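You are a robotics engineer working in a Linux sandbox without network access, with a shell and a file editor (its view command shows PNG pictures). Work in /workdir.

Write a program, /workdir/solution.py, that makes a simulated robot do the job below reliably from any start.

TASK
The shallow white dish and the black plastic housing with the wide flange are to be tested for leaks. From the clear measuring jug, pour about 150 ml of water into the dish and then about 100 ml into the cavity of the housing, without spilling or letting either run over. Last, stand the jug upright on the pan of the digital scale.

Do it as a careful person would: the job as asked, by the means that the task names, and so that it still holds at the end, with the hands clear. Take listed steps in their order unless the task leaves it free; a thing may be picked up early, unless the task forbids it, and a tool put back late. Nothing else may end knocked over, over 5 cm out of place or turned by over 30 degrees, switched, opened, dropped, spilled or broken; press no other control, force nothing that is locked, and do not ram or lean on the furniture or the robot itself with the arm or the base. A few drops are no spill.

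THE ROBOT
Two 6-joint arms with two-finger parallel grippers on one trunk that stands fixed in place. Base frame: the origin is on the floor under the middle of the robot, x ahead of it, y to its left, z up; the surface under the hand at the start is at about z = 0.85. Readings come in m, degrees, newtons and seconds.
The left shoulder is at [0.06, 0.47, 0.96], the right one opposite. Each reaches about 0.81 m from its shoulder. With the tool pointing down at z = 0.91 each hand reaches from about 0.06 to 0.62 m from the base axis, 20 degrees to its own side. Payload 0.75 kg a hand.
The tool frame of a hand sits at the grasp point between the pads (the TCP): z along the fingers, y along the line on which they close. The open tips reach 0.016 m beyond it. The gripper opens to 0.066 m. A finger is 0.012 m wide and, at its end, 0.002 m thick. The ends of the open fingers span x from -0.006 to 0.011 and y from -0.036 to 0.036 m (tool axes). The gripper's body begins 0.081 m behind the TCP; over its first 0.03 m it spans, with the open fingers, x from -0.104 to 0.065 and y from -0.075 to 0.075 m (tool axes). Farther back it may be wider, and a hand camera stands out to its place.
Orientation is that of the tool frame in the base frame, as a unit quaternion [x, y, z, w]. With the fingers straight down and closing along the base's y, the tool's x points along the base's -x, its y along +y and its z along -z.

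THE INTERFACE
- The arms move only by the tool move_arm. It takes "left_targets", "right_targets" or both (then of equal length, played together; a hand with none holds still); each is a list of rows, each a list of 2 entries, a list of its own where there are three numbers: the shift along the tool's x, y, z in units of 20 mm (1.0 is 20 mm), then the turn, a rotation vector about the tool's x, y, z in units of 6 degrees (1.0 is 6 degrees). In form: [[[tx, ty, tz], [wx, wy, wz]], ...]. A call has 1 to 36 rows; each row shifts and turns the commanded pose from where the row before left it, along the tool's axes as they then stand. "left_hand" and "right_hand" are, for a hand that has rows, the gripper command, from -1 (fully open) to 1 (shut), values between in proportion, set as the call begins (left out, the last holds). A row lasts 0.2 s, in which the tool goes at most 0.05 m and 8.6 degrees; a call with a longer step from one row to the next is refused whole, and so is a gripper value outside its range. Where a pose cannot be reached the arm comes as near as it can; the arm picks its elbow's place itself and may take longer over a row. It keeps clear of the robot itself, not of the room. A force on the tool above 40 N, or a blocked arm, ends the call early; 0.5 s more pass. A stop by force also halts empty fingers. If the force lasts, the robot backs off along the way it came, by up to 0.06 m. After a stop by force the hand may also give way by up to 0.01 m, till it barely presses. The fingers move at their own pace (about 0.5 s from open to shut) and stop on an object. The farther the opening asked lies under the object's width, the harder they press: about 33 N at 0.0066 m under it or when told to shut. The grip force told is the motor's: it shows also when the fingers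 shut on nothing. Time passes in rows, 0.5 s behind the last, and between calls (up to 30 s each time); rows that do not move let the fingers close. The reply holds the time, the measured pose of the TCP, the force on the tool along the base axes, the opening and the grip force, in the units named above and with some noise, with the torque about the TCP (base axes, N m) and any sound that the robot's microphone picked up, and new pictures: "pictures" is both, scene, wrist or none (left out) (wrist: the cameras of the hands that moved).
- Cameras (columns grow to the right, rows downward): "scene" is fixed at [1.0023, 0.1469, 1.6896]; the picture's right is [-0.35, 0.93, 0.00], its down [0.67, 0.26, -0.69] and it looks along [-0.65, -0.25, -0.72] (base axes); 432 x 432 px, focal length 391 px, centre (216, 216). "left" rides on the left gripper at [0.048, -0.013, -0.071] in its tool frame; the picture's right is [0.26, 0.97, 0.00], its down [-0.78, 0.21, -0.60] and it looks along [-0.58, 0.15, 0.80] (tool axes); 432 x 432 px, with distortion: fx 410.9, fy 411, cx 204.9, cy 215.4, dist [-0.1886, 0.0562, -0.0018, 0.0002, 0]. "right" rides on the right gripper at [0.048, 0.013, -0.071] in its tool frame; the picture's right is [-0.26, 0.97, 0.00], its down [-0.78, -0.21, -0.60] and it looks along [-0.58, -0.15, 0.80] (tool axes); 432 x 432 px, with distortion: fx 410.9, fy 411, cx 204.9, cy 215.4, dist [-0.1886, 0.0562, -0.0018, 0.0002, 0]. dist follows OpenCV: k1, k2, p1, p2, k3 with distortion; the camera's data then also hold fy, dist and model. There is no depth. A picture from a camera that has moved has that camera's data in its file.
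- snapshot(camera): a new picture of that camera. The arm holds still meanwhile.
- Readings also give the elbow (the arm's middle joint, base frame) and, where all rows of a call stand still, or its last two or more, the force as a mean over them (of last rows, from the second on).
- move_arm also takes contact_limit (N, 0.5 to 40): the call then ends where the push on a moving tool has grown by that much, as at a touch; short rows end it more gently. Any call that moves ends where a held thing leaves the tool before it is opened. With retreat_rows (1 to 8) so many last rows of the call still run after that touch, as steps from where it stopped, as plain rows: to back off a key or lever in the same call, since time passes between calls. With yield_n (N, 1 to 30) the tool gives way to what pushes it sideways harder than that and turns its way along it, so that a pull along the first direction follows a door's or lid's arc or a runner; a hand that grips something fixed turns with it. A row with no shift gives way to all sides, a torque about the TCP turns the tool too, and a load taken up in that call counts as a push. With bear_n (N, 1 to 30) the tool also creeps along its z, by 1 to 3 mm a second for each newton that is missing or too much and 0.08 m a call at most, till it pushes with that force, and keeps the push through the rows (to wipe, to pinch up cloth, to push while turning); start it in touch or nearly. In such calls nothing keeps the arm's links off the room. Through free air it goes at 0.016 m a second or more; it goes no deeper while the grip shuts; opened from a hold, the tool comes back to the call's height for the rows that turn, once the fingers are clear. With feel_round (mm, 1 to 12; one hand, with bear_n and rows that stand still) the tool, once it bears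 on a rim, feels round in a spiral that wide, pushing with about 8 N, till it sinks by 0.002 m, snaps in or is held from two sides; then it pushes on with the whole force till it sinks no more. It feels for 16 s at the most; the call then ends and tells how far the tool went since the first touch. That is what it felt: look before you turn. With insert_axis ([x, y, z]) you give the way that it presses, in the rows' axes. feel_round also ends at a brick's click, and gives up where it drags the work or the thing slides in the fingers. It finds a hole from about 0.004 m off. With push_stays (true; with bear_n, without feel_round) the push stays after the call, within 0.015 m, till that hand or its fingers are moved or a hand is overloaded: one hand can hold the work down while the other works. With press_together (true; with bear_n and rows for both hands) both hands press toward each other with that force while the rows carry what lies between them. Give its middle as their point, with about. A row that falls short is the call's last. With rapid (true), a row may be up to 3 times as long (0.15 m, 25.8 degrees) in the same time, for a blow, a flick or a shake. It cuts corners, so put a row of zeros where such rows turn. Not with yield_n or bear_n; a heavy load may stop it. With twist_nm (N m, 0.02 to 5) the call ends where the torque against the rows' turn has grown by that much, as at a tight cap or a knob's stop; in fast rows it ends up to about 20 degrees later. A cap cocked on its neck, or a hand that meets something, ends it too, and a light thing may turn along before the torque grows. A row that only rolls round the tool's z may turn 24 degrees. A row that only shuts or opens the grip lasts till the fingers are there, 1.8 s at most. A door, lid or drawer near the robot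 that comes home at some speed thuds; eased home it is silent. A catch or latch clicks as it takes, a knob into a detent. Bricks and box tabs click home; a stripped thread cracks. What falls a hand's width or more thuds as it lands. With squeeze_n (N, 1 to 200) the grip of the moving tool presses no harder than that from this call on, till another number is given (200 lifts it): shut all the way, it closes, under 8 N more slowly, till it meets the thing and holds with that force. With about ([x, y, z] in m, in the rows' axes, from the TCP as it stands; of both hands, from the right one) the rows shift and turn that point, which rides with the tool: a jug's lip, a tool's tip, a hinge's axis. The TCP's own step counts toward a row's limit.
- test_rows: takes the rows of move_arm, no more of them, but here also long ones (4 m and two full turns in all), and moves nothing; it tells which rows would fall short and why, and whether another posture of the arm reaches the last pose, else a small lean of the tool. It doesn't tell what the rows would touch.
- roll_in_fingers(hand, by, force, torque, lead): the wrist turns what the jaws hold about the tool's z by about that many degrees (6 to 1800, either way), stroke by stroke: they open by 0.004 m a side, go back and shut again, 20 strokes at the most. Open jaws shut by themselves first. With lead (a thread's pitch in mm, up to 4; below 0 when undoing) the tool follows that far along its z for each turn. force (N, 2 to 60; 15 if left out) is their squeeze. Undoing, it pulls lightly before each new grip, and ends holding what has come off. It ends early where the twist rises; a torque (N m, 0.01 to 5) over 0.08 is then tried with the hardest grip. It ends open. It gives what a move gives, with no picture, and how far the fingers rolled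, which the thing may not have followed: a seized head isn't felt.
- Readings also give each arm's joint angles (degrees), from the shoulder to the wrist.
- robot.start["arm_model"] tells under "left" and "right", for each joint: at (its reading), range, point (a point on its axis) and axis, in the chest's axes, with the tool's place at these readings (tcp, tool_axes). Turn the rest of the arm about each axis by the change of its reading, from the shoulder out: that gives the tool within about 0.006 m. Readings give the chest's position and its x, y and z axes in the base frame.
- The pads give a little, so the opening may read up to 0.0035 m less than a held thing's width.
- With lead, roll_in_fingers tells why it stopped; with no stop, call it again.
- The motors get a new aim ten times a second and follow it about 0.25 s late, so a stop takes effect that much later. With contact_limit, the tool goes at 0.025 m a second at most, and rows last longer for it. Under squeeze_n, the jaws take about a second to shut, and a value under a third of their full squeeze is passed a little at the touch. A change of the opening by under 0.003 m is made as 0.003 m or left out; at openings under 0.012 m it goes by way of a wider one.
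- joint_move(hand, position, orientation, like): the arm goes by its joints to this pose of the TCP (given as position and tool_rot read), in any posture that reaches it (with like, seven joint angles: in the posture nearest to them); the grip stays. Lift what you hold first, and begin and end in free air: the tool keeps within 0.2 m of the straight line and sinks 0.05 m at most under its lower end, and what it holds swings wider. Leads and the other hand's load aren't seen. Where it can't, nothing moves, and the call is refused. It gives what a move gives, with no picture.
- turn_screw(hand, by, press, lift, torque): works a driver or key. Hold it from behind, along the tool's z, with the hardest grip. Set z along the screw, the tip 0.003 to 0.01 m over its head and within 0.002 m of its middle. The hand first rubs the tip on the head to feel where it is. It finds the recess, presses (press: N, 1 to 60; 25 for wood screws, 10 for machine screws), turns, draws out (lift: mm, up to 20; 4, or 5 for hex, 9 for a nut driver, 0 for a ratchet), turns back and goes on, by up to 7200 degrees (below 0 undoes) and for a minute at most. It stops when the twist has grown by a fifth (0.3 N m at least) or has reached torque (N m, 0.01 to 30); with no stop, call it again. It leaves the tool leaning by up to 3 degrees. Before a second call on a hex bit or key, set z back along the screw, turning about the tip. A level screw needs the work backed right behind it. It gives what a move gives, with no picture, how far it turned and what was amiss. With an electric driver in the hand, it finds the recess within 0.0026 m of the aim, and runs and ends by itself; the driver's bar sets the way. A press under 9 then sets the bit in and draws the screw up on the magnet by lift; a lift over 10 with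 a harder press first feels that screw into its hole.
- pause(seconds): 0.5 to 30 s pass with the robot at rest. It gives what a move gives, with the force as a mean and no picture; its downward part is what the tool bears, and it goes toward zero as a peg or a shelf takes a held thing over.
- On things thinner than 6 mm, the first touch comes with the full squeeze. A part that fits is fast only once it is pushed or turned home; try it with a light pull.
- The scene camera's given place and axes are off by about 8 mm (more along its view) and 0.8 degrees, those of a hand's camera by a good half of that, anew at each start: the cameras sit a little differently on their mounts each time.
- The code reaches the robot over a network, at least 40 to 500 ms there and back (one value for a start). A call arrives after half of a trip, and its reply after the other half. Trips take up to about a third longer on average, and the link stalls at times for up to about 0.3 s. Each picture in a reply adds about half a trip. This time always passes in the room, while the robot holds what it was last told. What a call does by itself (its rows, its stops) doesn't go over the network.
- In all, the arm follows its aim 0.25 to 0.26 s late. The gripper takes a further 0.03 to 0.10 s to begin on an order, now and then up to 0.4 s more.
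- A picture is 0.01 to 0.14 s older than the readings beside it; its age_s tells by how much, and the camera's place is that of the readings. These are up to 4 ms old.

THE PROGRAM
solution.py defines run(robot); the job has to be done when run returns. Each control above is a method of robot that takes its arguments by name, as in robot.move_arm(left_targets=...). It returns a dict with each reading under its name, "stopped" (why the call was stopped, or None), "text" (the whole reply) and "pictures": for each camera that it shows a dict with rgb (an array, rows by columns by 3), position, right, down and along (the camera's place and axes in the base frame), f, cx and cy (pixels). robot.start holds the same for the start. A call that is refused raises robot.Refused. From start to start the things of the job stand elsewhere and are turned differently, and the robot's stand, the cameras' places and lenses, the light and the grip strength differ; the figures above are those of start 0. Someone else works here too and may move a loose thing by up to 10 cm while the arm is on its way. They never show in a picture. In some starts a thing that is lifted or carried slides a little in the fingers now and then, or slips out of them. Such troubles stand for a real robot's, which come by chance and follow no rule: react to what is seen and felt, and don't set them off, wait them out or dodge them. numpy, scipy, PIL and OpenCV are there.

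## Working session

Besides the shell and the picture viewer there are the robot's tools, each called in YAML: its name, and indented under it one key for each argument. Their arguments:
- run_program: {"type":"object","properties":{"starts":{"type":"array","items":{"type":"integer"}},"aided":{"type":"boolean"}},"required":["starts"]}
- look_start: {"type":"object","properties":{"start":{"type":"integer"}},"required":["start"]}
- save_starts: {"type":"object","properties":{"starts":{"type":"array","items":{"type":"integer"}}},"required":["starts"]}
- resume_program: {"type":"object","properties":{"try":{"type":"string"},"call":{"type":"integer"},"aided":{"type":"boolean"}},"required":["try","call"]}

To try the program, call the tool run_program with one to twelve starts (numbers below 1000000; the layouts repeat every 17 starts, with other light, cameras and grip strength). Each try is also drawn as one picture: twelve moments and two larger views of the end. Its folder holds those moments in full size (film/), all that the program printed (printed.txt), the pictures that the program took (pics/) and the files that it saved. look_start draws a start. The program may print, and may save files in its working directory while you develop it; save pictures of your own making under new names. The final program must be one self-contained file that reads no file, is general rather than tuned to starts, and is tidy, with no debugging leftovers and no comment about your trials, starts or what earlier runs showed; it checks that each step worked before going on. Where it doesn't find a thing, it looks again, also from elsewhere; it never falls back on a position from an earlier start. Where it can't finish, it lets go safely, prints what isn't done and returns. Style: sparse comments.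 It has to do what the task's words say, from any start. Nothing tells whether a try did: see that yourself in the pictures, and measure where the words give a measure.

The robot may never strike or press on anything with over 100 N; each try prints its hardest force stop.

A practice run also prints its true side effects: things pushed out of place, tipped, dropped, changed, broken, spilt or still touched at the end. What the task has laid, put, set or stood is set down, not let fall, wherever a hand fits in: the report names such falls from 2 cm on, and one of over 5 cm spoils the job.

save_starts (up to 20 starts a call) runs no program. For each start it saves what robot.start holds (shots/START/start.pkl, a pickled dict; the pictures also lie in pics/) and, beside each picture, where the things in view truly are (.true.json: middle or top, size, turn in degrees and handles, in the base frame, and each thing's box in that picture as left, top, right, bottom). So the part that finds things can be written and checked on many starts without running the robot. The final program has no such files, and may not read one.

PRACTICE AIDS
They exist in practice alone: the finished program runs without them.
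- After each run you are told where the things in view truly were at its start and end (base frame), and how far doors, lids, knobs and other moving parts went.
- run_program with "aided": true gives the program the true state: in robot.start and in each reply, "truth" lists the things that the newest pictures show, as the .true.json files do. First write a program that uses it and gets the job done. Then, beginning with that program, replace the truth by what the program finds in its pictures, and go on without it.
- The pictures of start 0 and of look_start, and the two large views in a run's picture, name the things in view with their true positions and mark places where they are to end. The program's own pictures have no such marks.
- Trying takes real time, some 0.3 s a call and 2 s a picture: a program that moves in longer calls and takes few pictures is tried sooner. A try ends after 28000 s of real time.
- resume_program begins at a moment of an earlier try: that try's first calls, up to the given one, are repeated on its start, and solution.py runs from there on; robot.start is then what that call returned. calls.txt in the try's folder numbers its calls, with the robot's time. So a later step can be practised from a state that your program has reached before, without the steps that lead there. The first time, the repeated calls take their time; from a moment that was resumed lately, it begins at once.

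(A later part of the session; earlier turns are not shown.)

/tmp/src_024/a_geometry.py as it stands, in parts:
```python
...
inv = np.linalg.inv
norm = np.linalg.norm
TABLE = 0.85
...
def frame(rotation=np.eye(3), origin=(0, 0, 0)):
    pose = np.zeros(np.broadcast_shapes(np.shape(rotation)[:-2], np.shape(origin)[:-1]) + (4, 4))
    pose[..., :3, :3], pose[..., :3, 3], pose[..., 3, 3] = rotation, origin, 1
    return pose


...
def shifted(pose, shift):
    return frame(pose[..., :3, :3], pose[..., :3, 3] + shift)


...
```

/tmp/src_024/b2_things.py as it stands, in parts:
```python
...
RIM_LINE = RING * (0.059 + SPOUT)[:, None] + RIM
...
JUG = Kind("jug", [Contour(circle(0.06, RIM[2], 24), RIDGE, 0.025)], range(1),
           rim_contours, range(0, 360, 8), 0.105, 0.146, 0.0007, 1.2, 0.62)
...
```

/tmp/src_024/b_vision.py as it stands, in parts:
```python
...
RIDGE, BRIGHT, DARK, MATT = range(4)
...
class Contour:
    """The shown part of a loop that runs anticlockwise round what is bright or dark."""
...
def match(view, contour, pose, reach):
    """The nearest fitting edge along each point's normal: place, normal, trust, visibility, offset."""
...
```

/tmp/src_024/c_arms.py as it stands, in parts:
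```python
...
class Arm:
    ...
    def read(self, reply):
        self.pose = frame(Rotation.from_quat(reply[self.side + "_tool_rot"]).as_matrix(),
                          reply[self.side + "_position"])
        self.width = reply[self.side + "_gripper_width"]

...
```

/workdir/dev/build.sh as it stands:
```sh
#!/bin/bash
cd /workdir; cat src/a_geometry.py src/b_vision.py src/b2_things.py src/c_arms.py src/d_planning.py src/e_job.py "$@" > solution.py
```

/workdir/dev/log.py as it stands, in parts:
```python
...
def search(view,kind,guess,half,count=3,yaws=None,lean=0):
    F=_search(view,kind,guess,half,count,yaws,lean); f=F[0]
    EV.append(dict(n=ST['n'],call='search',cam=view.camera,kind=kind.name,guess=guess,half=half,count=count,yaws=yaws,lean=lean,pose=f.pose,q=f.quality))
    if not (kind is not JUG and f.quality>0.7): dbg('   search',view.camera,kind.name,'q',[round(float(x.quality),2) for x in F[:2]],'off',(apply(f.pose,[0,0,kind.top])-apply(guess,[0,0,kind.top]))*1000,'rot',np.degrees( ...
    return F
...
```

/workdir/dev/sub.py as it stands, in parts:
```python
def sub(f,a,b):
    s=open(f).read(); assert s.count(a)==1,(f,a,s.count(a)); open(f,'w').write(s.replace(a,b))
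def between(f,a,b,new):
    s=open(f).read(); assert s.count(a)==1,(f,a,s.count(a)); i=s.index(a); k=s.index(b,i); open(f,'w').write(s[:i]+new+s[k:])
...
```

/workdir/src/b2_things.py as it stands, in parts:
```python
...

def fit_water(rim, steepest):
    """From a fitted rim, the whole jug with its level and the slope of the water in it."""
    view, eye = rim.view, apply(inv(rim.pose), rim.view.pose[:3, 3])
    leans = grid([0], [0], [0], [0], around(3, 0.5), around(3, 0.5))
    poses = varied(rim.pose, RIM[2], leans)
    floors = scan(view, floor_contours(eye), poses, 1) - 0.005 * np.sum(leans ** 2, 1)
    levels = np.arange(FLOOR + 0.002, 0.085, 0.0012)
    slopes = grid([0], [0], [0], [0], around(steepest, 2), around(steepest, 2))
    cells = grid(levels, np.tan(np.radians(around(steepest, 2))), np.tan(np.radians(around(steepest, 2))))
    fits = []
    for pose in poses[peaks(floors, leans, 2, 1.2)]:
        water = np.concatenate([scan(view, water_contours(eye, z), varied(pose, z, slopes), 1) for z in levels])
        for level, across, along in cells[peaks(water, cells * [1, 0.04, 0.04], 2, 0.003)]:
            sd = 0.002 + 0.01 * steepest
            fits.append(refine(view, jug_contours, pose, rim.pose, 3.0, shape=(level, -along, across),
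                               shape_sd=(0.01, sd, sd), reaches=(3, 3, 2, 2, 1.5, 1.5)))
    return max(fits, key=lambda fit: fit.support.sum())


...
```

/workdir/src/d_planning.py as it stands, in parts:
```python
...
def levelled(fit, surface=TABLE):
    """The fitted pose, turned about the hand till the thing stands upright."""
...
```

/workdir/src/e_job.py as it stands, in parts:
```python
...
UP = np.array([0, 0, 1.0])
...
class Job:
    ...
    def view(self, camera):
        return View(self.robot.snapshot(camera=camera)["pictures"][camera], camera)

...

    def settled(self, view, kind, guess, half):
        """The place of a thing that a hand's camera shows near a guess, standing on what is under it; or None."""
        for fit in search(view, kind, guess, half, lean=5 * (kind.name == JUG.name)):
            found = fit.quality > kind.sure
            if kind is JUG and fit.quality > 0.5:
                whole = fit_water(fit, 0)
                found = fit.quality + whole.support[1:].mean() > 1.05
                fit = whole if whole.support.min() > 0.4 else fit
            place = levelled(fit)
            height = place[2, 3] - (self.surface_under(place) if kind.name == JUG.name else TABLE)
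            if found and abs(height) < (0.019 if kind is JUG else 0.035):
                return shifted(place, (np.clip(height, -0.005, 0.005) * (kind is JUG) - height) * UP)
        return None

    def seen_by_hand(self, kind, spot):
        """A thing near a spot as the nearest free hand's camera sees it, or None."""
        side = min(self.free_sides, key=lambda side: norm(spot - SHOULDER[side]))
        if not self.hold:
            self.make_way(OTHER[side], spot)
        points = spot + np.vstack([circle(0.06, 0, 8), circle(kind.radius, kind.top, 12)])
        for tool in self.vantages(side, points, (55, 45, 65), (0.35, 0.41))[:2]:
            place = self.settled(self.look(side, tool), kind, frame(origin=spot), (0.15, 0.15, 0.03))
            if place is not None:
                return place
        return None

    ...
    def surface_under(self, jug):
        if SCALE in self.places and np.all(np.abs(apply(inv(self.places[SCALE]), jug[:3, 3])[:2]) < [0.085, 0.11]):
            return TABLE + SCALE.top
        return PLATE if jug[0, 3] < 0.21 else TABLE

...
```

```bash
cd /workdir && cat > /tmp/e2.py <<'EOF'
exec(open('dev/sub.py').read())
sub(T,'''def fit_water(rim, steepest):''','''def spout_shows(fit):
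    spout = Contour(RIM_LINE, RIDGE, 0.025, slice(31, 42))
    _, _, trust, _, offset = match(fit.view, spout, inv(fit.view.pose) @ fit.pose, 2.7)
    return np.mean(trust * (np.abs(offset) < 1.2)) > 0.5


def fit_water(rim, steepest):''')
between(J,'''    def settled(self, view, kind, guess, half):''','''    def seen_by_hand(''','''    def settled(self, view, kind, guess, half):
        """The place of a thing that a hand's camera shows near a guess, standing on what is under it; or None."""
        for fit in search(view, kind, guess, half, lean=5 * (kind.name == JUG.name)):
            found, turn_shows = fit.quality > kind.sure, kind is not JUG or spout_shows(fit)
            if kind is JUG and fit.quality > 0.5:
                whole = fit_water(fit, 0)
                found = fit.quality + whole.support[1:].mean() > 1.05
                fit = whole if whole.support.min() > 0.4 else fit
            place = levelled(fit)
            if not turn_shows:
                if JUG not in self.places or norm((place - self.places[JUG])[:2, 3]) > 0.035:
                    continue
                place = frame(self.places[JUG][:3, :3], place[:3, 3])
            height = place[2, 3] - (self.surface_under(place) if kind.name == JUG.name else TABLE)
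            if found and abs(height) < (0.019 if kind is JUG else 0.035):
                return shifted(place, (np.clip(height, -0.005, 0.005) * (kind is JUG) - height) * UP)
        return None

''')
EOF
python /tmp/e2.py && cat dev/log.py && cat dev/dry.sh && sed -n 1,112p src/a_geometry.py && cat src/c_arms.py
```

```text
# ---- dev logging
import pickle
np.set_printoptions(precision=1, suppress=True, linewidth=220)
DBG=open('dbg.txt','w'); EV=[]; ST=dict(n=0,t=0,truth=None,job=None,pic=None)
def dbg(*a): print('%3d %5.1f'%(ST['n'],ST['t']),*a,file=DBG,flush=True)
def tr(name):
    T=ST['truth']
    if not T: return None
    if isinstance(T,dict): T=T['things']
    T=[x for x in T if x['name']==name]; return T[0] if T else None
def true_jug(J=None,tcp=None,g=None):
    t=tr('measuring jug')
    if t is None: return None
    from scipy.optimize import least_squares
    c=np.array(t['centre']); h=np.array(t['handles'][0])
    def pose(x): return frame(turn(x[:3])@J[:3,:3],J[:3,3]+x[3:])
    def res(x):
        P=pose(x); return np.r_[(apply(P,[0.015,0,0.072])-c)/0.0004,(apply(P,[0.095,0,0.080])-h)/0.0004,(tilt_of(P)-t['tilt'])/0.4,x[:3]/0.1,(apply(P,g)-tcp)/0.012]
    return pose(least_squares(res,np.zeros(6)).x),t['tilt']
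class Proxy:
    def __init__(s,r): s.r=r; s.start=r.start; s.Refused=r.Refused; ST['truth']=r.start.get('truth')
    def __getattr__(s,k):
        def f(**kw):
            r=getattr(s.r,k)(**kw); ST['n']+=1; ST['t']=r.get('time_s',ST['t']); ST['truth']=r.get('truth',ST['truth']); j=ST['job']
            EV.append(dict(n=ST['n'],call=k,t=ST['t'],truth=ST['truth'],hold=j.hold,grip=j.grip,read={x:r[x] for x in r if x.startswith(('left','right'))},aim={h:a.aim.copy() for h,a in j.arms.items()}))
            if r.get('stopped'): dbg('STOPPED',r['stopped'][:100])
            snd=[l for l in r.get('text','').splitlines() if 'sound' in l.lower() or 'heard' in l.lower()]
            if snd: dbg('SOUND',snd)
            return r
        return f
_search=search
def search(view,kind,guess,half,count=3,yaws=None,lean=0):
    F=_search(view,kind,guess,half,count,yaws,lean); f=F[0]
    EV.append(dict(n=ST['n'],call='search',cam=view.camera,kind=kind.name,guess=guess,half=half,count=count,yaws=yaws,lean=lean,pose=f.pose,q=f.quality))
    if not (kind is not JUG and f.quality>0.7): dbg('   search',view.camera,kind.name,'q',[round(float(x.quality),2) for x in F[:2]],'off',(apply(f.pose,[0,0,kind.top])-apply(guess,[0,0,kind.top]))*1000,'rot',np.degrees(turn_of(guess[:3,:3].T@f.pose[:3,:3])))
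    return F
_fit_water=fit_water
def fit_water(rim,sd):
    f=_fit_water(rim,sd); dbg('   water V %.1f'%volume_at(f.shape[0]),'slope',np.degrees(f.shape[1:3]),'sup',np.round(f.support*100)); return f
def status(j):
    if not j.hold: return ''
    J=j.jug(); T=true_jug(J,j.holder.pose[:3,3],j.grip[:3,3]); s='read tilt %.1f w %.4f'%(angle_between(J[:3,2],UP),j.holder.width)
    if T: s+=' | true tilt %d rot %s liperr %s footerr %s'%(T[1],np.degrees(turn_of(J[:3,:3].T@T[0][:3,:3])),(apply(T[0],LIP)-apply(J,LIP))*1000,(T[0][:3,3]-J[:3,3])*1000)
    return s
def hook(name,fmt):
    f=getattr(Job,name)
    def g(self,*a,**k):
        try: r=f(self,*a,**k)
        except Failure as e: dbg(name,'FAILED',str(e)[:90]); raise
        dbg(name,fmt(self,a,r)); return r
    setattr(Job,name,g)
def err_place(j,kind,pose):
    t=tr({'dish':'weighing dish','housing':'plastic housing','scale':'digital scale','jug':'measuring jug'}[kind.name])
    if t is None: return ''
    return (pose[:2,3]-(np.array(t['centre'])+rot_z(t['yaw'])@{'jug':[-0.015,0,0],'housing':[0.010,-0.002,0]}.get(kind.name,[0,0,0]))[:2])*1000
hook('survey',lambda j,a,r:[(k.name,err_place(j,k,p)) for k,p in j.places.items()])
hook('find',lambda j,a,r:(a[0].name,err_place(j,a[0],j.places[a[0]])))
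hook('sight_jug',lambda j,a,r:(r,err_place(j,JUG,j.places[JUG]),'z %.1f'%(1000*j.places[JUG][2,3])))
hook('scene_drift',lambda j,a,r:None if r is None else r*1000)
hook('pick',lambda j,a,r:'%s %s %s'%(a[0],status(j),' '.join('%s %s'%(k.name,err_place(j,k,p)) for k,p in j.places.items())))
hook('measure',lambda j,a,r:'V=%.1f %s grip %s %s'%(j.volume,status(j),1000*(j.grip[:3,3]-grip_of(j.hold)[:3,3]),np.degrees(turn_of(grip_of(j.hold)[:3,:3]@j.grip[:3,:3].T))))
hook('check_places',lambda j,a,r:'%s %s'%(err_place(j,a[0],j.places[a[0]]),status(j)))
def true_lip(j):
    J=j.jug(); T=true_jug(J,j.holder.pose[:3,3],j.grip[:3,3]); h=err_place(j,HOUSING,j.places[HOUSING])
    return (apply(T[0],LIP)-apply(J,LIP))*1000+np.r_[h,0] if T and len(h) else ''
hook('lip_error',lambda j,a,r:'%s true %s'%(1000*r,true_lip(j)))
_chart=lip_chart
def lip_chart(views,jugs,hand):
    C=_chart(views,jugs,hand); EV.append(dict(n=ST['n'],call='chart',cam=views[0].camera,jugs=jugs,hand=hand)); return C
hook('housing_skew',lambda j,a,r:'%s %s'%(a[0][0].camera,None if r is None else np.degrees(turn_of(r[:3,:3]))))
def _sl(j,a,r):
    EV.append(dict(n=ST['n'],call='sight',expected=a[1],true=true_lip(j),jug=j.jug(),known=j.places[HOUSING]))
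    s=' '.join('az %.0f el %.0f s %.2f'%(heading(ray),-np.degrees(np.arcsin(ray[2])),sc.max()) for ray,sc in r)
    if len(r)==2: k=np.argmax(r[0][1]+r[1][1]); s+=' | joint %.2f %.2f cos %.2f'%(r[0][1][k],r[1][1][k],r[0][0]@r[1][0])
    return s
hook('sight_lip',_sl)
_pour=Job.pour
def pour(j,*a):
    dbg('plan course %d off %s merit %.2f onset %.1f goal %.1f lag %.1f'%(a[1].course,1000*(a[1].mouth-j.places[a[0].kind][:3,3])[:2],a[1].merit,tilt_for(j.volume),tilt_for(a[2]),a[3])); return _pour(j,*a)
Job.pour=pour
hook('lookout',lambda j,a,r:'%s'%(r and r.plain.sum()))
_sw=Lookout.sees_water
def sw(L,v):
    level,plain=L.level,L.plain; r=_sw(L,v); rise=L.level-cv2.dilate(level,disc(1))-np.median(L.level-level); j=ST['job']
    dbg('   watch' if not r else ' WATER','%.2f'%tilt_of(j.jug()),np.sum(plain&(rise>L.step)),plain.sum(),'%.3f'%(np.sort(rise[plain])[-5] if plain.sum()>5 else 0),status(j)[:60] if r else ''); return r
Lookout.sees_water=sw
hook('lower',lambda j,a,r:'foot %.1f %s'%(1000*(j.jug()[2,3]-a[0][2,3]),status(j)))
hook('release',lambda j,a,r:err_place(j,JUG,j.places[JUG]))
hook('on_pan',lambda j,a,r:r)
_follow=Arm.follow
def follow(self,poses,**k):
    poses=list(poses); z0=self.pose[2,3]; dz=poses[-1][2,3]-self.aim[2,3]; _follow(self,poses,**k); j=ST['job']
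    if j.hold and j.hold[0]==self.side:
        if len(poses)==12 and np.allclose(poses[-1],poses[0]):
            T=true_jug(j.jug(),self.pose[:3,3],j.grip[:3,3]); v=''
            if T:
                K=min((DISH,HOUSING),key=lambda K:norm(j.places[K][:2,3]-apply(T[0],LIP)[:2])); d=np.r_[-err_place(j,K,T[0]@frame(origin=LIP)),0] if len(err_place(j,K,T[0])) else np.zeros(3)
                v='mouth ahead/left %s lipz %.0f'%((d@rot_z(heading(T[0][:3,2])))[:2],1000*(apply(T[0],LIP)[2]-TABLE))
            dbg('  TOP',status(j),v,'q',joints(self.side,self.pose))
        elif -0.0095<dz<-0.0065 and len(poses)<5: dbg('   down %.1f of %.1f foot %.1f'%(1000*(z0-self.pose[2,3]),-1000*dz,1000*j.jug()[2,3]),(tr('measuring jug') or {}).get('foot_top_z',''))
Arm.follow=follow
_cg=Job.check_grip
def cg(self):
    if HOLDPICS: self.robot.snapshot(camera=self.holder.side); EV.append(dict(n=ST['n'],call='holdpic',hold=self.hold,grip=self.grip,pose=self.holder.pose,truth=ST['truth'],by=__import__('sys')._getframe(1).f_code.co_name))
    _cg(self)
Job.check_grip=cg; HOLDPICS=False
_init=Job.__init__
def init(self,robot): _init(self,robot); ST['job']=self
Job.__init__=init
_run=run
def run(robot):
    try: _run(Proxy(robot))
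    finally: pickle.dump(EV,open('log.pkl','wb'))
cd /workdir; (python dev/fake.py 0 1 2 3 4 5 6 7 8 > /tmp/o1 2>&1 & python dev/fake.py 9 10 11 12 13 14 15 16 > /tmp/o2 2>&1; wait); cat /tmp/o1 /tmp/o2
"""Pour 150 ml into the dish and 100 ml into the housing, then stand the jug on the scale."""
from dataclasses import dataclass, replace
from itertools import combinations

import cv2
import numpy as np
from scipy.ndimage import gaussian_filter1d, map_coordinates
from scipy.spatial.transform import Rotation

inv = np.linalg.inv
norm = np.linalg.norm

TABLE = 0.85


# ---------------------------------------------------------------- geometry

def turn(vector):
    return Rotation.from_rotvec(np.asarray(vector, float)).as_matrix()


def turn_of(rotation):
    return Rotation.from_matrix(rotation).as_rotvec()


def about_axis(axis, degrees):
    c, s = np.cos(np.radians(degrees)), np.sin(np.radians(degrees))
    i, j = (axis + 1) % 3, (axis + 2) % 3
    rotation = np.zeros(np.shape(degrees) + (3, 3))
    rotation[..., axis, axis] = 1
    rotation[..., i, i], rotation[..., i, j], rotation[..., j, i], rotation[..., j, j] = c, -s, s, c
    return rotation


def rot_x(degrees):
    return about_axis(0, degrees)


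def rot_y(degrees):
    return about_axis(1, degrees)


def rot_z(degrees):
    return about_axis(2, degrees)


def frame(rotation=np.eye(3), origin=(0, 0, 0)):
    pose = np.zeros(np.broadcast_shapes(np.shape(rotation)[:-2], np.shape(origin)[:-1]) + (4, 4))
    pose[..., :3, :3], pose[..., :3, 3], pose[..., 3, 3] = rotation, origin, 1
    return pose


def apply(pose, points):
    origin = pose[..., :3, 3] if np.ndim(points) == 1 else pose[..., None, :3, 3]
    return np.asarray(points) @ np.swapaxes(pose[..., :3, :3], -1, -2) + origin


def shifted(pose, shift):
    return frame(pose[..., :3, :3], pose[..., :3, 3] + shift)


def unit(vectors):
    vectors = np.asarray(vectors, float)
    return vectors / np.maximum(norm(vectors, axis=-1, keepdims=True), 1e-12)


def wrap(degrees):
    return (degrees + 180) % 360 - 180


def heading(vector):
    return np.degrees(np.arctan2(vector[1], vector[0]))


def toward(degrees):
    return rot_z(degrees)[..., 0]


def angle_between(a, b):
    return np.degrees(np.arccos(np.clip(unit(a) @ unit(b), -1, 1)))


def distance(a, b):
    """Shift (m) and turn (degrees) between two poses."""
    return norm(a[:3, 3] - b[:3, 3]), np.degrees(norm(turn_of(a[:3, :3].T @ b[:3, :3])))


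def blend(a, b, share):
    share = np.asarray(share)[..., None]
    rotation = a[:3, :3] @ turn(share * turn_of(a[:3, :3].T @ b[:3, :3]))
    return frame(rotation, a[:3, 3] + share * (b[:3, 3] - a[:3, 3]))


def mean_pose(poses):
    poses = np.array(poses)
    return frame(Rotation.from_matrix(poses[:, :3, :3]).mean().as_matrix(), poses[:, :3, 3].mean(0))


def tilt_of(pose):
    return angle_between(pose[:3, 2], [0, 0, 1])


def camera_axes(right, down, along):
    u, _, vt = np.linalg.svd(np.array([right, down, along], float).T)
    return u @ vt


def circle(radius, z, count=64):
    angle = np.linspace(0, 2 * np.pi, count, endpoint=False)
    return np.c_[radius * np.cos(angle), radius * np.sin(angle), z + 0 * angle]




# ---------------------------------------------------------------- arms

SHOULDER = {"left": np.array([0.06, 0.47, 0.96]), "right": np.array([0.06, -0.47, 0.96])}
UPPER_ARM, FOREARM, HAND, ELBOW_BEND = 0.3059, 0.3, 0.2, 11.31
LOWEST = np.array([-175, -104, 2, -175, 0, -175.0])
HIGHEST = np.array([175, 70, 178, 175, 126, 175.0])
DOWN = np.diag([-1.0, 1, -1])
CAMERA = {
    side: frame(camera_axes([0.256 * s, 0.967, 0], [-0.776, 0.206 * s, -0.596], [-0.576, 0.153 * s, 0.803]),
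                [0.048, -0.013 * s, -0.071])
    for side, s in (("left", 1), ("right", -1))}


class Failure(Exception):
    """A step could not be done."""


class Setback(Failure):
    """A step went wrong in a way that a fresh attempt may mend."""


def joints(side, poses):
    """Joint angles for tool poses, the six angles being NaN out of reach."""
    wrist = poses[..., :3, 3] - HAND * poses[..., :3, 2] - SHOULDER[side]
    out, far = norm(wrist[..., :2], axis=-1), norm(wrist, axis=-1)
    with np.errstate(invalid="ignore"):
        lift = np.arccos((UPPER_ARM ** 2 + far ** 2 - FOREARM ** 2) / (2 * UPPER_ARM * far))
        bend = np.arccos((far ** 2 - UPPER_ARM ** 2 - FOREARM ** 2) / (2 * UPPER_ARM * FOREARM))
    swing = np.degrees(np.arctan2(wrist[..., 1], wrist[..., 0]))
    upper, bend = np.degrees(np.arctan2(out, wrist[..., 2]) - lift), np.degrees(bend)
    rest = np.swapaxes(rot_z(swing) @ rot_y(upper + bend), -1, -2) @ poses[..., :3, :3]
    hand = np.degrees([np.arctan2(rest[..., 1, 2], rest[..., 0, 2]), np.arccos(np.clip(rest[..., 2, 2], -1, 1)),
                       np.arctan2(rest[..., 2, 1], -rest[..., 2, 0])])
    return np.stack([swing, upper - ELBOW_BEND, bend + ELBOW_BEND, *hand], -1)


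def links(side, q):
    """Elbow, wrist and tool pose for joint angles."""
    swing = rot_z(q[..., 0])
    forearm = swing @ rot_y(q[..., 1] + q[..., 2])
    elbow = SHOULDER[side] + UPPER_ARM * (swing @ rot_y(q[..., 1] + ELBOW_BEND))[..., 2]
    wrist = elbow + FOREARM * forearm[..., 2]
    rotation = forearm @ rot_z(q[..., 3]) @ rot_y(q[..., 4]) @ rot_z(q[..., 5])
    return elbow, wrist, frame(rotation, wrist + HAND * rotation[..., 2])


def leeway(q, loaded):
    """Degrees left before a joint's end, a straight wrist, or an elbow so stretched that friction reads as force."""
    room = np.minimum(q - LOWEST - [0, 0, 42 if loaded else 33, 0, 10, 0], HIGHEST - q)
    return np.nan_to_num(room.min(-1), nan=-99)


def strain(side, q, load, mass):
    """The shoulder's moment, in N m, over the elbow's leverage. Near 16, friction alone trips the force stop."""
    elbow, wrist, tool = links(side, q)
    parts = 0.935 * elbow + 0.375 * wrist + 0.75 * apply(tool, [0, 0, -0.12]) + mass * load
    moment = 9.81 * np.sum((parts - (2.06 + mass) * SHOULDER[side]) * toward(q[..., 0]), -1)
    return np.nan_to_num(moment / np.sin(np.radians(q[..., 2] - ELBOW_BEND)), nan=99)


def eased(a, b, speed, turning):
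    """Poses from a to b, a row apart, that start and end gently."""
    shift, angle = distance(a, b)
    count = int(np.ceil(1.5 * max(shift / speed, angle / turning, 1e-6)))
    share = np.arange(1, count + 1) / count
    return blend(a, b, share * share * (3 - 2 * share))


class Arm:
    def __init__(self, robot, side):
        self.robot, self.side = robot, side
        self.read(robot.start)
        self.aim = self.pose.copy()

    def read(self, reply):
        self.pose = frame(Rotation.from_quat(reply[self.side + "_tool_rot"]).as_matrix(),
                          reply[self.side + "_position"])
        self.width = reply[self.side + "_gripper_width"]

    def follow(self, poses, **options):
        """Command the poses, one row each."""
        poses = list(poses)
        while poses:
            rows = []
            for pose in poses[:36]:
                step = inv(self.aim) @ pose
                rows.append([(step[:3, 3] / 0.02).tolist(), (np.degrees(turn_of(step[:3, :3])) / 6).tolist()])
                self.aim = pose
            poses = poses[36:]
            reply = self.robot.move_arm(**{self.side + "_targets": rows}, **options)
            self.read(reply)
            if reply["stopped"] or "out of reach" in reply["text"]:
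                self.aim = self.pose.copy()
                raise Setback(f"the {self.side} arm was stopped ({reply['stopped'] or 'out of reach'})")

    def line(self, goal, speed=0.02, turning=5.0, **options):
        self.follow(eased(self.aim, goal, speed, turning), **options)

    def settle(self, goal, within=0.0015, degrees=0.6, tries=3):
        """Lead the soft joints until the readings agree with the goal."""
        for _ in range(tries):
            shift, angle = distance(self.pose, goal)
            if shift < within and angle < degrees:
                break
            self.line(self.aim @ inv(self.pose) @ goal, 0.008, 2.0)

    def grip(self, opening):
        self.follow([self.aim] * 4, **{self.side + "_hand": 1 - opening / 0.033})
```

```bash
cd /workdir && sh dev/build.sh dev/log.py && python -c "import ast;ast.parse(open('solution.py').read())" && sh dev/dry.sh 2>&1 | cut -c1-160 | tail -20; cat dev/show.sh
```

```text
0 pick(r35/24) pour(c290 m0.66 l34 q69) down pick(l35/0) s:0.9/f0.3/e46 r:1.0/f0.9/e34 pour(c250 m0.61 l0 q74) down pick(r-35/0) | dish: 162 ml housing: 103 ml 
1 pick(r35/0) pour(c270 m0.58 l47 q67) pour(c270 m0.58 l47 q69) down pick(l35/0) s:0.7/f0.3/e51 r:1.0/f1.0/e34 pour(c230 m0.53 l0 q61) down pick(r-35/0) | dish:
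2 pick(r35/12) pour(c290 m0.61 l48 q69) down pick(l35/0) s:0.9/f0.3/e40 r:1.0/f1.0/e26 pour(c230 m0.58 l0 q60) down pick(r-35/0) | dish: 160 ml housing: 102 ml 
3 pick(r-35/12) [look/measure -0.01@0] pour(c150 m0.72 l19 q72) pour(c150 m0.72 l19 q72) down pick(l35/0) s:0.5/f0.1/e62 r:1.0/f0.9/e34 pour(c240 m0.36 l0 q58) 
4 pick(r35/12) pour(c280 m0.66 l34 q75) down pick(l35/0) s:1.0/f0.4/e36 r:1.0/f0.9/e34 pour(c250 m0.77 l0 q76) down pick(r-35/0) | dish: 165 ml housing: 104 ml 
5 pick(r-35/24) pour(c140 m0.72 l19 q73) down pick(l35/0) s:1.0/f0.5/e35 r:1.0/f0.9/e34 pour(c250 m0.70 l0 q58) down pick(r-35/0) | dish: 160 ml housing: 102 ml
6 pick(r35/24) pour(c280 m0.65 l35 q72) pour(c280 m0.65 l35 q73) down pick(l35/0) s:0.7/f0.2/e51 r:1.0/f1.0/e34 pour(c230 m0.46 l0 q60) down pick(r-35/0) | dish
7 pick(r-57/35) pour(c140 m0.65 l34 q70) down pick(l35/12) s:1.0/f0.6/e29 r:1.0/f0.9/e26 pour(c260 m0.63 l0 q58) down pick(r-35/0) | dish: 165 ml housing: 104 m
8 pick(r35/0) pour(c270 m0.66 l34 q67) down pick(l35/0) s:0.9/f0.2/e46 r:1.0/f1.0/e34 pour(c240 m0.57 l0 q59) down pick(r-35/0) | dish: 159 ml housing: 101 ml D
9 pick(r57/35) pour(c290 m0.64 l35 q74) down pick(l35/0) s:0.6/f0.3/e56 r:1.0/f1.0/e26 pour(c250 m0.48 l0 q75) down pick(r-35/0) | dish: 160 ml housing: 102 ml 
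10 pick(r57/35) [look/measure -0.92@0] pour(c290 m0.64 l20 q72) down pick(l35/0) s:1.0/f0.3/e39 r:1.0/f1.0/e34 pour(c240 m0.68 l0 q74) down pick(r-35/0) | dish:
11 pick(r-35/12) [look/measure -1.29@0] pour(c120 m0.72 l19 q67) down pick(l35/24) s:0.9/f0.4/e51 r:1.0/f1.0/e26 pour(c250 m0.59 l0 q61) down pick(r-35/0) | dis
12 pick(r-35/24) pour(c150 m0.62 l20 q69) down pick(l35/0) s:1.0/f0.3/e29 r:1.0/f1.0/e34 pour(c240 m0.71 l0 q63) down pick(l-35/0) | dish: 157 ml housing: 100 m
13 pick(r-35/24) pour(c150 m0.70 l20 q73) pour(c150 m0.71 l20 q73) down pick(l35/0) s:0.5/f0.0/e58 r:1.0/f0.9/e34 pour(c210 m0.36 l0 q63) down pick(l-35/0) | di
14 pick(r57/35) pour(c280 m0.55 l48 q79) pour(c280 m0.58 l48 q85) down pick(l35/0) s:1.0/f0.2/e35 r:1.0/f1.0/e34 pour(c240 m0.64 l0 q81) down pick(r-35/0) | dis
15 pick(r57/35) pour(c290 m0.54 l35 q73) down pick(l35/0) s:1.0/f0.6/e38 r:1.0/f1.0/e27 pour(c210 m0.76 l0 q75) | dish: 159 ml housing: 101 ml Done. | t 242 pic
16 pick(r35/12) pour(c270 m0.72 l19 q75) down pick(l35/24) s:0.8/f0.7/e41 r:0.7/f0.9/e26 pour(c240 m0.60 l0 q64) down pick(r-35/0) | dish: 163 ml housing: 104 m
grep -v "   search\|   water\|   down\|^right\|^left\|^chest\|scene_drift\|housing_skew\|sight_lip\|sight_jug\|release\|lower\|check_places \[\|pour course" runs/$1/dbg.txt | sed 's/footerr \[[^]]*\]//; s/ scale \[.*//; s/ q \[.*//; s/read tilt/rt/; s/| true tilt/tt/; s/ rot \[[^]]*\]//; s/mouth ahead.left/mouth/; s/  */ /g' | cut -c1-170
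```

run_program:
  starts: [69,72,73,74,76,79,80,81,84]
  aided: true

```text
start 69: the program ran to its end; ended at 412 s after 243 calls; force stops 0; side effects: none; picture: runs/025_start69/film.png
truly, at the start (base frame, m): measuring jug middle [0.324, -0.396, 0.922], turned 60.0 degrees; weighing dish middle [0.553, -0.159, 0.861], turned -89.0 degrees; plastic housing middle [0.416, 0.126, 0.9], turned 125.0 degrees; digital scale pan top [0.325, -0.117, 0.868], turned 0.0 degrees; digital scale tare button middle [0.38, -0.221, 0.869], slid to -0.0 (shut 0.0, open 0.002); digital scale middle [0.325, -0.135, 0.859], turned 0.0 degrees; round part middle [0.349, 0.691, 0.884], turned -150.0 degrees; round part middle [0.515, 0.691, 0.884], turned -160.0 degrees; infeed tray middle [0.43, 0.773, 0.862], turned -90.0 degrees
truly, at the end (base frame, m): measuring jug middle [0.33, -0.11, 0.94], turned 8.0 degrees; weighing dish middle [0.553, -0.159, 0.861], turned -89.0 degrees; plastic housing middle [0.416, 0.127, 0.9], turned 124.0 degrees; digital scale tare button middle [0.38, -0.221, 0.869], slid to -0.0 (shut 0.0, open 0.002); round part middle [0.349, 0.691, 0.884], turned -150.0 degrees; digital scale middle [0.325, -0.135, 0.859], turned 0.0 degrees; round part middle [0.515, 0.691, 0.884], turned -160.0 degrees
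truly, parts that move: digital scale tare button slides from 0 (shut) to 2 (open) mm: -0 at the start, -0 to -0 on the way, -0 at the end; last chain link turns from -4 (shut) to 46 (open) degrees: -0 at the start, -0 to -0 on the way, -0 at the end; twelfth chain link turns from -4 (shut) to 46 (open) degrees: -0 at the start, -0 to -0 on the way, -0 at the end; eleventh chain link turns from -4 (shut) to 46 (open) degrees: -0 at the start, -0 to -0 on the way, -0 at the end; first chain link turns from -4 (shut) to 46 (open) degrees: 1.5 at the start, 1.5 to 1.5 on the way, 1.5 at the end; ninth chain link turns from -4 (shut) to 46 (open) degrees: 0 at the start, 0 to 0 on the way, 0 at the end; eighth chain link turns from -4 (shut) to 46 (open) degrees: 0 at the start, 0 to 0 on the way, 0 at the end; second chain link turns from -4 (shut) to 46 (open) degrees: -1.7 at the start, -1.7 to -1.7 on the way, -1.7 at the end
dish: 158 ml
housing: 105 ml
Done.

start 72: the program ran to its end; ended at 457 s after 275 calls; force stops 0; side effects: none; picture: runs/025_start72/film.png
truly, at the start (base frame, m): measuring jug middle [0.356, -0.437, 0.922], turned -60.0 degrees; weighing dish middle [0.598, -0.196, 0.861], turned -49.0 degrees; plastic housing middle [0.432, 0.207, 0.9], turned 178.0 degrees; digital scale pan top [0.325, -0.122, 0.868], turned 0.0 degrees; digital scale tare button middle [0.38, -0.226, 0.869], slid to -0.0 (shut 0.0, open 0.002); digital scale middle [0.325, -0.14, 0.859], turned 0.0 degrees; round part middle [0.349, 0.691, 0.884], turned -150.0 degrees; round part middle [0.515, 0.691, 0.884], turned -160.0 degrees; infeed tray middle [0.43, 0.773, 0.862], turned -90.0 degrees
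truly, at the end (base frame, m): measuring jug middle [0.345, -0.119, 0.94], turned 18.0 degrees; weighing dish middle [0.598, -0.196, 0.861], turned -49.0 degrees; plastic housing middle [0.431, 0.207, 0.9], turned 175.0 degrees; digital scale pan top [0.325, -0.122, 0.868], turned 0.0 degrees; digital scale tare button middle [0.38, -0.226, 0.869], slid to -0.0 (shut 0.0, open 0.002); round part middle [0.349, 0.691, 0.884], turned -150.0 degrees; digital scale middle [0.325, -0.14, 0.859], turned 0.0 degrees
truly, parts that move: digital scale tare button slides from 0 (shut) to 2 (open) mm: -0 at the start, -0 to -0 on the way, -0 at the end; last chain link turns from -4 (shut) to 46 (open) degrees: -0 at the start, -0 to -0 on the way, -0 at the end; twelfth chain link turns from -4 (shut) to 46 (open) degrees: -0 at the start, -0 to -0 on the way, -0 at the end; eleventh chain link turns from -4 (shut) to 46 (open) degrees: -0 at the start, -0 to -0 on the way, -0 at the end; tenth chain link turns from -4 (shut) to 46 (open) degrees: 0 at the start, 0 to 0 on the way, 0 at the end; first chain link turns from -4 (shut) to 46 (open) degrees: 1.5 at the start, 1.5 to 1.5 on the way, 1.5 at the end; second chain link turns from -4 (shut) to 46 (open) degrees: -1.7 at the start, -1.7 to -1.7 on the way, -1.7 at the end; third chain link turns from -4 (shut) to 46 (open) degrees: 44.4 at the start, 44.4 to 44.4 on the way, 44.4 at the end
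dish: 153 ml
housing: 96 ml
Done.

start 73: the program ran to its end; ended at 449 s after 245 calls; force stops 0; side effects: none; picture: runs/025_start73/film.png
truly, at the start (base frame, m): measuring jug middle [0.364, -0.319, 0.922], turned -81.0 degrees; weighing dish middle [0.57, -0.125, 0.861], turned -18.0 degrees; plastic housing middle [0.37, 0.298, 0.9], turned -46.0 degrees; digital scale pan top [0.325, -0.029, 0.868], turned 0.0 degrees; digital scale middle [0.325, -0.047, 0.859], turned 0.0 degrees; digital scale tare button middle [0.38, -0.133, 0.869], slid to -0.0 (shut 0.0, open 0.002)
truly, at the end (base frame, m): measuring jug middle [0.327, -0.021, 0.94], turned 84.0 degrees; weighing dish middle [0.579, -0.157, 0.861], turned -6.0 degrees; plastic housing middle [0.37, 0.298, 0.9], turned -46.0 degrees; digital scale pan top [0.334, -0.031, 0.868], turned 2.0 degrees; digital scale tare button middle [0.393, -0.133, 0.869], slid to -0.0 (shut 0.0, open 0.002)
truly, parts that move: digital scale tare button slides from 0 (shut) to 2 (open) mm: -0 at the start, -0 to -0 on the way, -0 at the end; last chain link turns from -4 (shut) to 46 (open) degrees: -0 at the start, -0 to -0 on the way, -0 at the end; twelfth chain link turns from -4 (shut) to 46 (open) degrees: -0 at the start, -0 to -0 on the way, -0 at the end; eleventh chain link turns from -4 (shut) to 46 (open) degrees: -0 at the start, -0 to -0 on the way, -0 at the end; first chain link turns from -4 (shut) to 46 (open) degrees: 1.5 at the start, 1.5 to 1.5 on the way, 1.5 at the end; second chain link turns from -4 (shut) to 46 (open) degrees: -1.7 at the start, -1.7 to -1.7 on the way, -1.7 at the end; swing clamp turns from 0 (shut) to 90 (open) degrees: 0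 at the start, 0 to 0 on the way, 0 at the end; third chain link turns from -4 (shut) to 46 (open) degrees: 44.4 at the start, 44.4 to 44.4 on the way, 44.4 at the end
again: the dish has been moved
again: the water level could not be read
again: the water level could not be read
dish: 144 ml
housing: 98 ml
Done.

start 74: the program ran to its end; ended at 435 s after 214 calls; force stops 0; side effects: none; picture: runs/025_start74/film.png
truly, at the start (base frame, m): measuring jug middle [0.382, -0.427, 0.922], turned -87.0 degrees; weighing dish middle [0.563, -0.099, 0.861], turned 170.0 degrees; plastic housing middle [0.355, 0.13, 0.9], turned -85.0 degrees; digital scale pan top [0.325, -0.093, 0.868], turned 0.0 degrees; digital scale tare button middle [0.38, -0.197, 0.869], slid to -0.0 (shut 0.0, open 0.002); round part middle [0.349, 0.691, 0.884], turned -150.0 degrees; digital scale middle [0.325, -0.111, 0.859], turned 0.0 degrees; round part middle [0.516, 0.691, 0.884], turned -160.0 degrees; infeed tray middle [0.43, 0.773, 0.862], turned -90.0 degrees
truly, at the end (base frame, m): measuring jug middle [0.345, -0.088, 0.94], turned -7.0 degrees; weighing dish middle [0.552, -0.089, 0.861], turned 166.0 degrees; plastic housing middle [0.351, 0.134, 0.9], turned -65.0 degrees; digital scale pan top [0.325, -0.093, 0.868], turned 0.0 degrees; digital scale tare button middle [0.38, -0.197, 0.869], slid to -0.0 (shut 0.0, open 0.002); round part middle [0.349, 0.691, 0.884], turned -150.0 degrees; digital scale middle [0.325, -0.111, 0.859], turned 0.0 degrees
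truly, parts that move: digital scale tare button slides from 0 (shut) to 2 (open) mm: -0 at the start, -0 to -0 on the way, -0 at the end; gauge button slides from 0 (shut) to 4 (open) mm: -0 at the start, -0 to -0 on the way, -0 at the end; left stake button slides from 0 (shut) to 4 (open) mm: -0 at the start, -0 to -0 on the way, -0 at the end; read button slides from 0 (shut) to 4 (open) mm: -0 at the start, -0 to -0 on the way, -0 at the end; clamp switch turns from 0 (shut) to 60 (open) degrees: 0 at the start, 0 to 0 on the way, 0 at the end; twelfth chain link turns from -4 (shut) to 46 (open) degrees: -0 at the start, -0 to -0 on the way, -0 at the end; last chain link turns from -4 (shut) to 46 (open) degrees: -0 at the start, -0 to -0 on the way, -0 at the end; first chain link turns from -4 (shut) to 46 (open) degrees: 1.5 at the start, 1.5 to 1.5 on the way, 1.5 at the end
again: the dish has been moved
dish: 139 ml
housing: 96 ml
Done.

start 76: the program ran to its end; ended at 358 s after 219 calls; force stops 0; side effects: none; picture: runs/025_start76/film.png
truly, at the start (base frame, m): measuring jug middle [0.405, -0.527, 0.922], turned -102.0 degrees; weighing dish middle [0.567, -0.241, 0.861], turned 148.0 degrees; plastic housing middle [0.37, 0.18, 0.9], turned -98.0 degrees; digital scale pan top [0.325, -0.187, 0.868], turned 0.0 degrees; digital scale tare button middle [0.38, -0.291, 0.869], slid to -0.0 (shut 0.0, open 0.002); round part middle [0.349, 0.641, 0.884], turned -150.0 degrees; digital scale middle [0.325, -0.205, 0.859], turned 0.0 degrees; round part middle [0.515, 0.641, 0.884], turned -160.0 degrees; infeed tray middle [0.43, 0.723, 0.862], turned -90.0 degrees; round part middle [0.349, 0.808, 0.884], turned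 -135.0 degrees
truly, at the end (base frame, m): measuring jug middle [0.335, -0.184, 0.94], turned 39.0 degrees; weighing dish middle [0.567, -0.241, 0.861], turned 148.0 degrees; plastic housing middle [0.37, 0.18, 0.9], turned -98.0 degrees; digital scale pan top [0.325, -0.187, 0.868], turned 0.0 degrees; digital scale tare button middle [0.38, -0.291, 0.869], slid to -0.0 (shut 0.0, open 0.002); round part middle [0.349, 0.641, 0.884], turned -150.0 degrees; digital scale middle [0.325, -0.205, 0.859], turned 0.0 degrees; round part middle [0.515, 0.641, 0.884], turned -160.0 degrees
truly, parts that move: digital scale tare button slides from 0 (shut) to 2 (open) mm: -0 at the start, -0 to -0 on the way, -0 at the end; gauge button slides from 0 (shut) to 4 (open) mm: -0 at the start, -0 to -0 on the way, -0 at the end; left stake button slides from 0 (shut) to 4 (open) mm: -0 at the start, -0 to -0 on the way, -0 at the end; clamp switch turns from 0 (shut) to 60 (open) degrees: 0 at the start, 0 to 0 on the way, 0 at the end; last chain link turns from -4 (shut) to 46 (open) degrees: -0 at the start, -0 to -0 on the way, -0 at the end; swing clamp turns from 0 (shut) to 90 (open) degrees: 0 at the start, 0 to 0 on the way, 0 at the end; twelfth chain link turns from -4 (shut) to 46 (open) degrees: -0 at the start, -0 to -0 on the way, -0 at the end; first chain link turns from -4 (shut) to 46 (open) degrees: 1.5 at the start, 1.5 to 1.5 on the way, 1.5 at the end
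dish: 152 ml
housing: 106 ml
Done.

start 79: the program ran to its end; ended at 547 s after 289 calls; force stops 0; side effects: none; picture: runs/025_start79/film.png
truly, at the start (base frame, m): measuring jug middle [0.417, -0.421, 0.922], turned -114.0 degrees; weighing dish middle [0.562, -0.151, 0.861], turned 89.0 degrees; plastic housing middle [0.458, 0.076, 0.9], turned -175.0 degrees; digital scale pan top [0.325, -0.13, 0.868], turned 0.0 degrees; digital scale tare button middle [0.38, -0.234, 0.869], slid to -0.0 (shut 0.0, open 0.002); digital scale middle [0.325, -0.148, 0.859], turned 0.0 degrees; round part middle [0.349, 0.641, 0.884], turned -150.0 degrees; round part middle [0.515, 0.641, 0.884], turned -160.0 degrees; infeed tray middle [0.43, 0.723, 0.862], turned -90.0 degrees; round part middle [0.349, 0.808, 0.884], turned -135.0 degrees
truly, at the end (base frame, m): measuring jug middle [0.331, -0.132, 0.94], turned -120.0 degrees; weighing dish middle [0.562, -0.151, 0.861], turned 89.0 degrees; plastic housing middle [0.458, 0.076, 0.9], turned -175.0 degrees; digital scale pan top [0.325, -0.13, 0.868], turned 0.0 degrees; digital scale tare button middle [0.38, -0.234, 0.869], slid to -0.0 (shut 0.0, open 0.002); round part middle [0.349, 0.641, 0.884], turned -150.0 degrees; digital scale middle [0.325, -0.148, 0.859], turned 0.0 degrees; round part middle [0.515, 0.641, 0.884], turned -160.0 degrees
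truly, parts that move: digital scale tare button slides from 0 (shut) to 2 (open) mm: -0 at the start, -0 to -0 on the way, -0 at the end; gauge button slides from 0 (shut) to 4 (open) mm: -0 at the start, -0 to -0 on the way, -0 at the end; left stake button slides from 0 (shut) to 4 (open) mm: -0 at the start, -0 to -0 on the way, -0 at the end; last chain link turns from -4 (shut) to 46 (open) degrees: -0 at the start, -0 to -0 on the way, -0 at the end; clamp switch turns from 0 (shut) to 60 (open) degrees: 0 at the start, 0 to 0 on the way, 0 at the end; first chain link turns from -4 (shut) to 46 (open) degrees: 1.5 at the start, 1.5 to 1.5 on the way, 1.5 at the end; second chain link turns from -4 (shut) to 46 (open) degrees: -1.7 at the start, -1.7 to -1.7 on the way, -1.7 at the end; seventh chain link turns from -4 (shut) to 46 (open) degrees: -0 at the start, -0 to -0 on the way, -0 at the end
dish: 139 ml
housing: 100 ml
Done.

start 80: the program ran to its end; ended at 339 s after 182 calls; force stops 0; side effects: none; picture: runs/025_start80/film.png
truly, at the start (base frame, m): measuring jug middle [0.43, -0.274, 0.922], turned -148.0 degrees; weighing dish middle [0.511, -0.027, 0.861], turned -90.0 degrees; plastic housing middle [0.397, 0.226, 0.9], turned 156.0 degrees; digital scale pan top [0.325, -0.014, 0.868], turned 0.0 degrees; digital scale middle [0.325, -0.032, 0.859], turned 0.0 degrees; digital scale tare button middle [0.38, -0.118, 0.869], slid to -0.0 (shut 0.0, open 0.002)
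truly, at the end (base frame, m): measuring jug middle [0.331, 0.002, 0.94], turned 68.0 degrees; weighing dish middle [0.511, -0.027, 0.861], turned -90.0 degrees; plastic housing middle [0.397, 0.226, 0.9], turned 156.0 degrees; digital scale pan top [0.325, -0.014, 0.868], turned 0.0 degrees; digital scale tare button middle [0.38, -0.118, 0.869], slid to -0.0 (shut 0.0, open 0.002)
truly, parts that move: digital scale tare button slides from 0 (shut) to 2 (open) mm: -0 at the start, -0 to -0 on the way, -0 at the end; first chain link turns from -4 (shut) to 46 (open) degrees: 1.5 at the start, 1.5 to 1.5 on the way, 1.5 at the end; eleventh chain link turns from -4 (shut) to 46 (open) degrees: -0 at the start, -0 to -0 on the way, -0 at the end; twelfth chain link turns from -4 (shut) to 46 (open) degrees: -0 at the start, -0 to -0 on the way, -0 at the end; tenth chain link turns from -4 (shut) to 46 (open) degrees: 0 at the start, 0 to 0 on the way, 0 at the end; last chain link turns from -4 (shut) to 46 (open) degrees: -0 at the start, -0 to -0 on the way, -0 at the end; second chain link turns from -4 (shut) to 46 (open) degrees: -1.7 at the start, -1.7 to -1.7 on the way, -1.7 at the end; ninth chain link turns from -4 (shut) to 46 (open) degrees: 0 at the start, 0 to 0 on the way, 0 at the end
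dish: 149 ml
housing: 96 ml
Done.

start 81: the program ran to its end; ended at 328 s after 176 calls; force stops 0; side effects: none; picture: runs/025_start81/film.png
truly, at the start (base frame, m): measuring jug middle [0.33, -0.34, 0.922], turned -100.0 degrees; weighing dish middle [0.534, -0.063, 0.861], turned -176.0 degrees; plastic housing middle [0.322, 0.256, 0.9], turned 144.0 degrees; digital scale pan top [0.325, -0.012, 0.868], turned 0.0 degrees; digital scale tare button middle [0.38, -0.116, 0.869], slid to -0.0 (shut 0.0, open 0.002); digital scale middle [0.325, -0.03, 0.859], turned 0.0 degrees
truly, at the end (base frame, m): measuring jug middle [0.343, -0.001, 0.94], turned 69.0 degrees; weighing dish middle [0.534, -0.063, 0.861], turned -176.0 degrees; plastic housing middle [0.322, 0.256, 0.9], turned 144.0 degrees; digital scale pan top [0.325, -0.012, 0.868], turned 0.0 degrees; digital scale tare button middle [0.38, -0.116, 0.869], slid to -0.0 (shut 0.0, open 0.002)
truly, parts that move: digital scale tare button slides from 0 (shut) to 2 (open) mm: -0 at the start, -0 to -0 on the way, -0 at the end; gauge button slides from 0 (shut) to 4 (open) mm: -0 at the start, -0 to -0 on the way, -0 at the end; left stake button slides from 0 (shut) to 4 (open) mm: -0 at the start, -0 to -0 on the way, -0 at the end; first chain link turns from -4 (shut) to 46 (open) degrees: 1.5 at the start, 1.5 to 1.5 on the way, 1.5 at the end; eleventh chain link turns from -4 (shut) to 46 (open) degrees: -0 at the start, -0 to -0 on the way, -0 at the end; twelfth chain link turns from -4 (shut) to 46 (open) degrees: -0 at the start, -0 to -0 on the way, -0 at the end; last chain link turns from -4 (shut) to 46 (open) degrees: -0 at the start,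 -0 to -0 on the way, -0 at the end; second chain link turns from -4 (shut) to 46 (open) degrees: -1.7 at the start, -1.7 to -1.7 on the way, -1.7 at the end
dish: 147 ml
again: the water level could not be read
housing: 98 ml
Done.

start 84: the program ran to its end; ended at 329 s after 187 calls; force stops 0; side effects: none; picture: runs/025_start84/film.png
truly, at the start (base frame, m): measuring jug middle [0.385, -0.459, 0.922], turned 113.0 degrees; weighing dish middle [0.585, -0.2, 0.861], turned -179.0 degrees; plastic housing middle [0.435, 0.08, 0.9], turned -24.0 degrees; digital scale pan top [0.325, -0.124, 0.868], turned 0.0 degrees; digital scale tare button middle [0.38, -0.228, 0.869], slid to -0.0 (shut 0.0, open 0.002); round part middle [0.349, 0.641, 0.884], turned -150.0 degrees; digital scale middle [0.325, -0.142, 0.859], turned 0.0 degrees; round part middle [0.516, 0.641, 0.884], turned -160.0 degrees; infeed tray middle [0.43, 0.723, 0.862], turned -90.0 degrees; round part middle [0.349, 0.808, 0.884], turned -135.0 degrees
truly, at the end (base frame, m): measuring jug middle [0.343, -0.118, 0.94], turned 18.0 degrees; weighing dish middle [0.585, -0.2, 0.861], turned -179.0 degrees; plastic housing middle [0.435, 0.08, 0.9], turned -24.0 degrees; digital scale pan top [0.325, -0.124, 0.868], turned 0.0 degrees; digital scale tare button middle [0.38, -0.228, 0.869], slid to -0.0 (shut 0.0, open 0.002); round part middle [0.349, 0.641, 0.884], turned -150.0 degrees; digital scale middle [0.325, -0.142, 0.859], turned 0.0 degrees; round part middle [0.516, 0.641, 0.884], turned -160.0 degrees
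truly, parts that move: digital scale tare button slides from 0 (shut) to 2 (open) mm: -0 at the start, -0 to -0 on the way, -0 at the end; gauge button slides from 0 (shut) to 4 (open) mm: -0 at the start, -0 to -0 on the way, -0 at the end; left stake button slides from 0 (shut) to 4 (open) mm: -0 at the start, -0 to -0 on the way, -0 at the end; clamp switch turns from 0 (shut) to 60 (open) degrees: 0 at the start, 0 to 0 on the way, 0 at the end; first chain link turns from -4 (shut) to 46 (open) degrees: 1.5 at the start, 1.5 to 1.5 on the way, 1.5 at the end; second chain link turns from -4 (shut) to 46 (open) degrees: -1.7 at the start, -1.7 to -1.7 on the way, -1.7 at the end; third chain link turns from -4 (shut) to 46 (open) degrees: 44.4 at the start, 44.4 to 44.4 on the way, 44.4 at the end; fourth chain link turns from -4 (shut) to 46 (open) degrees: 45.6 at the start, 45.6 to 45.6 on the way, 45.6 at the end
dish: 145 ml
housing: 99 ml
Done.
```

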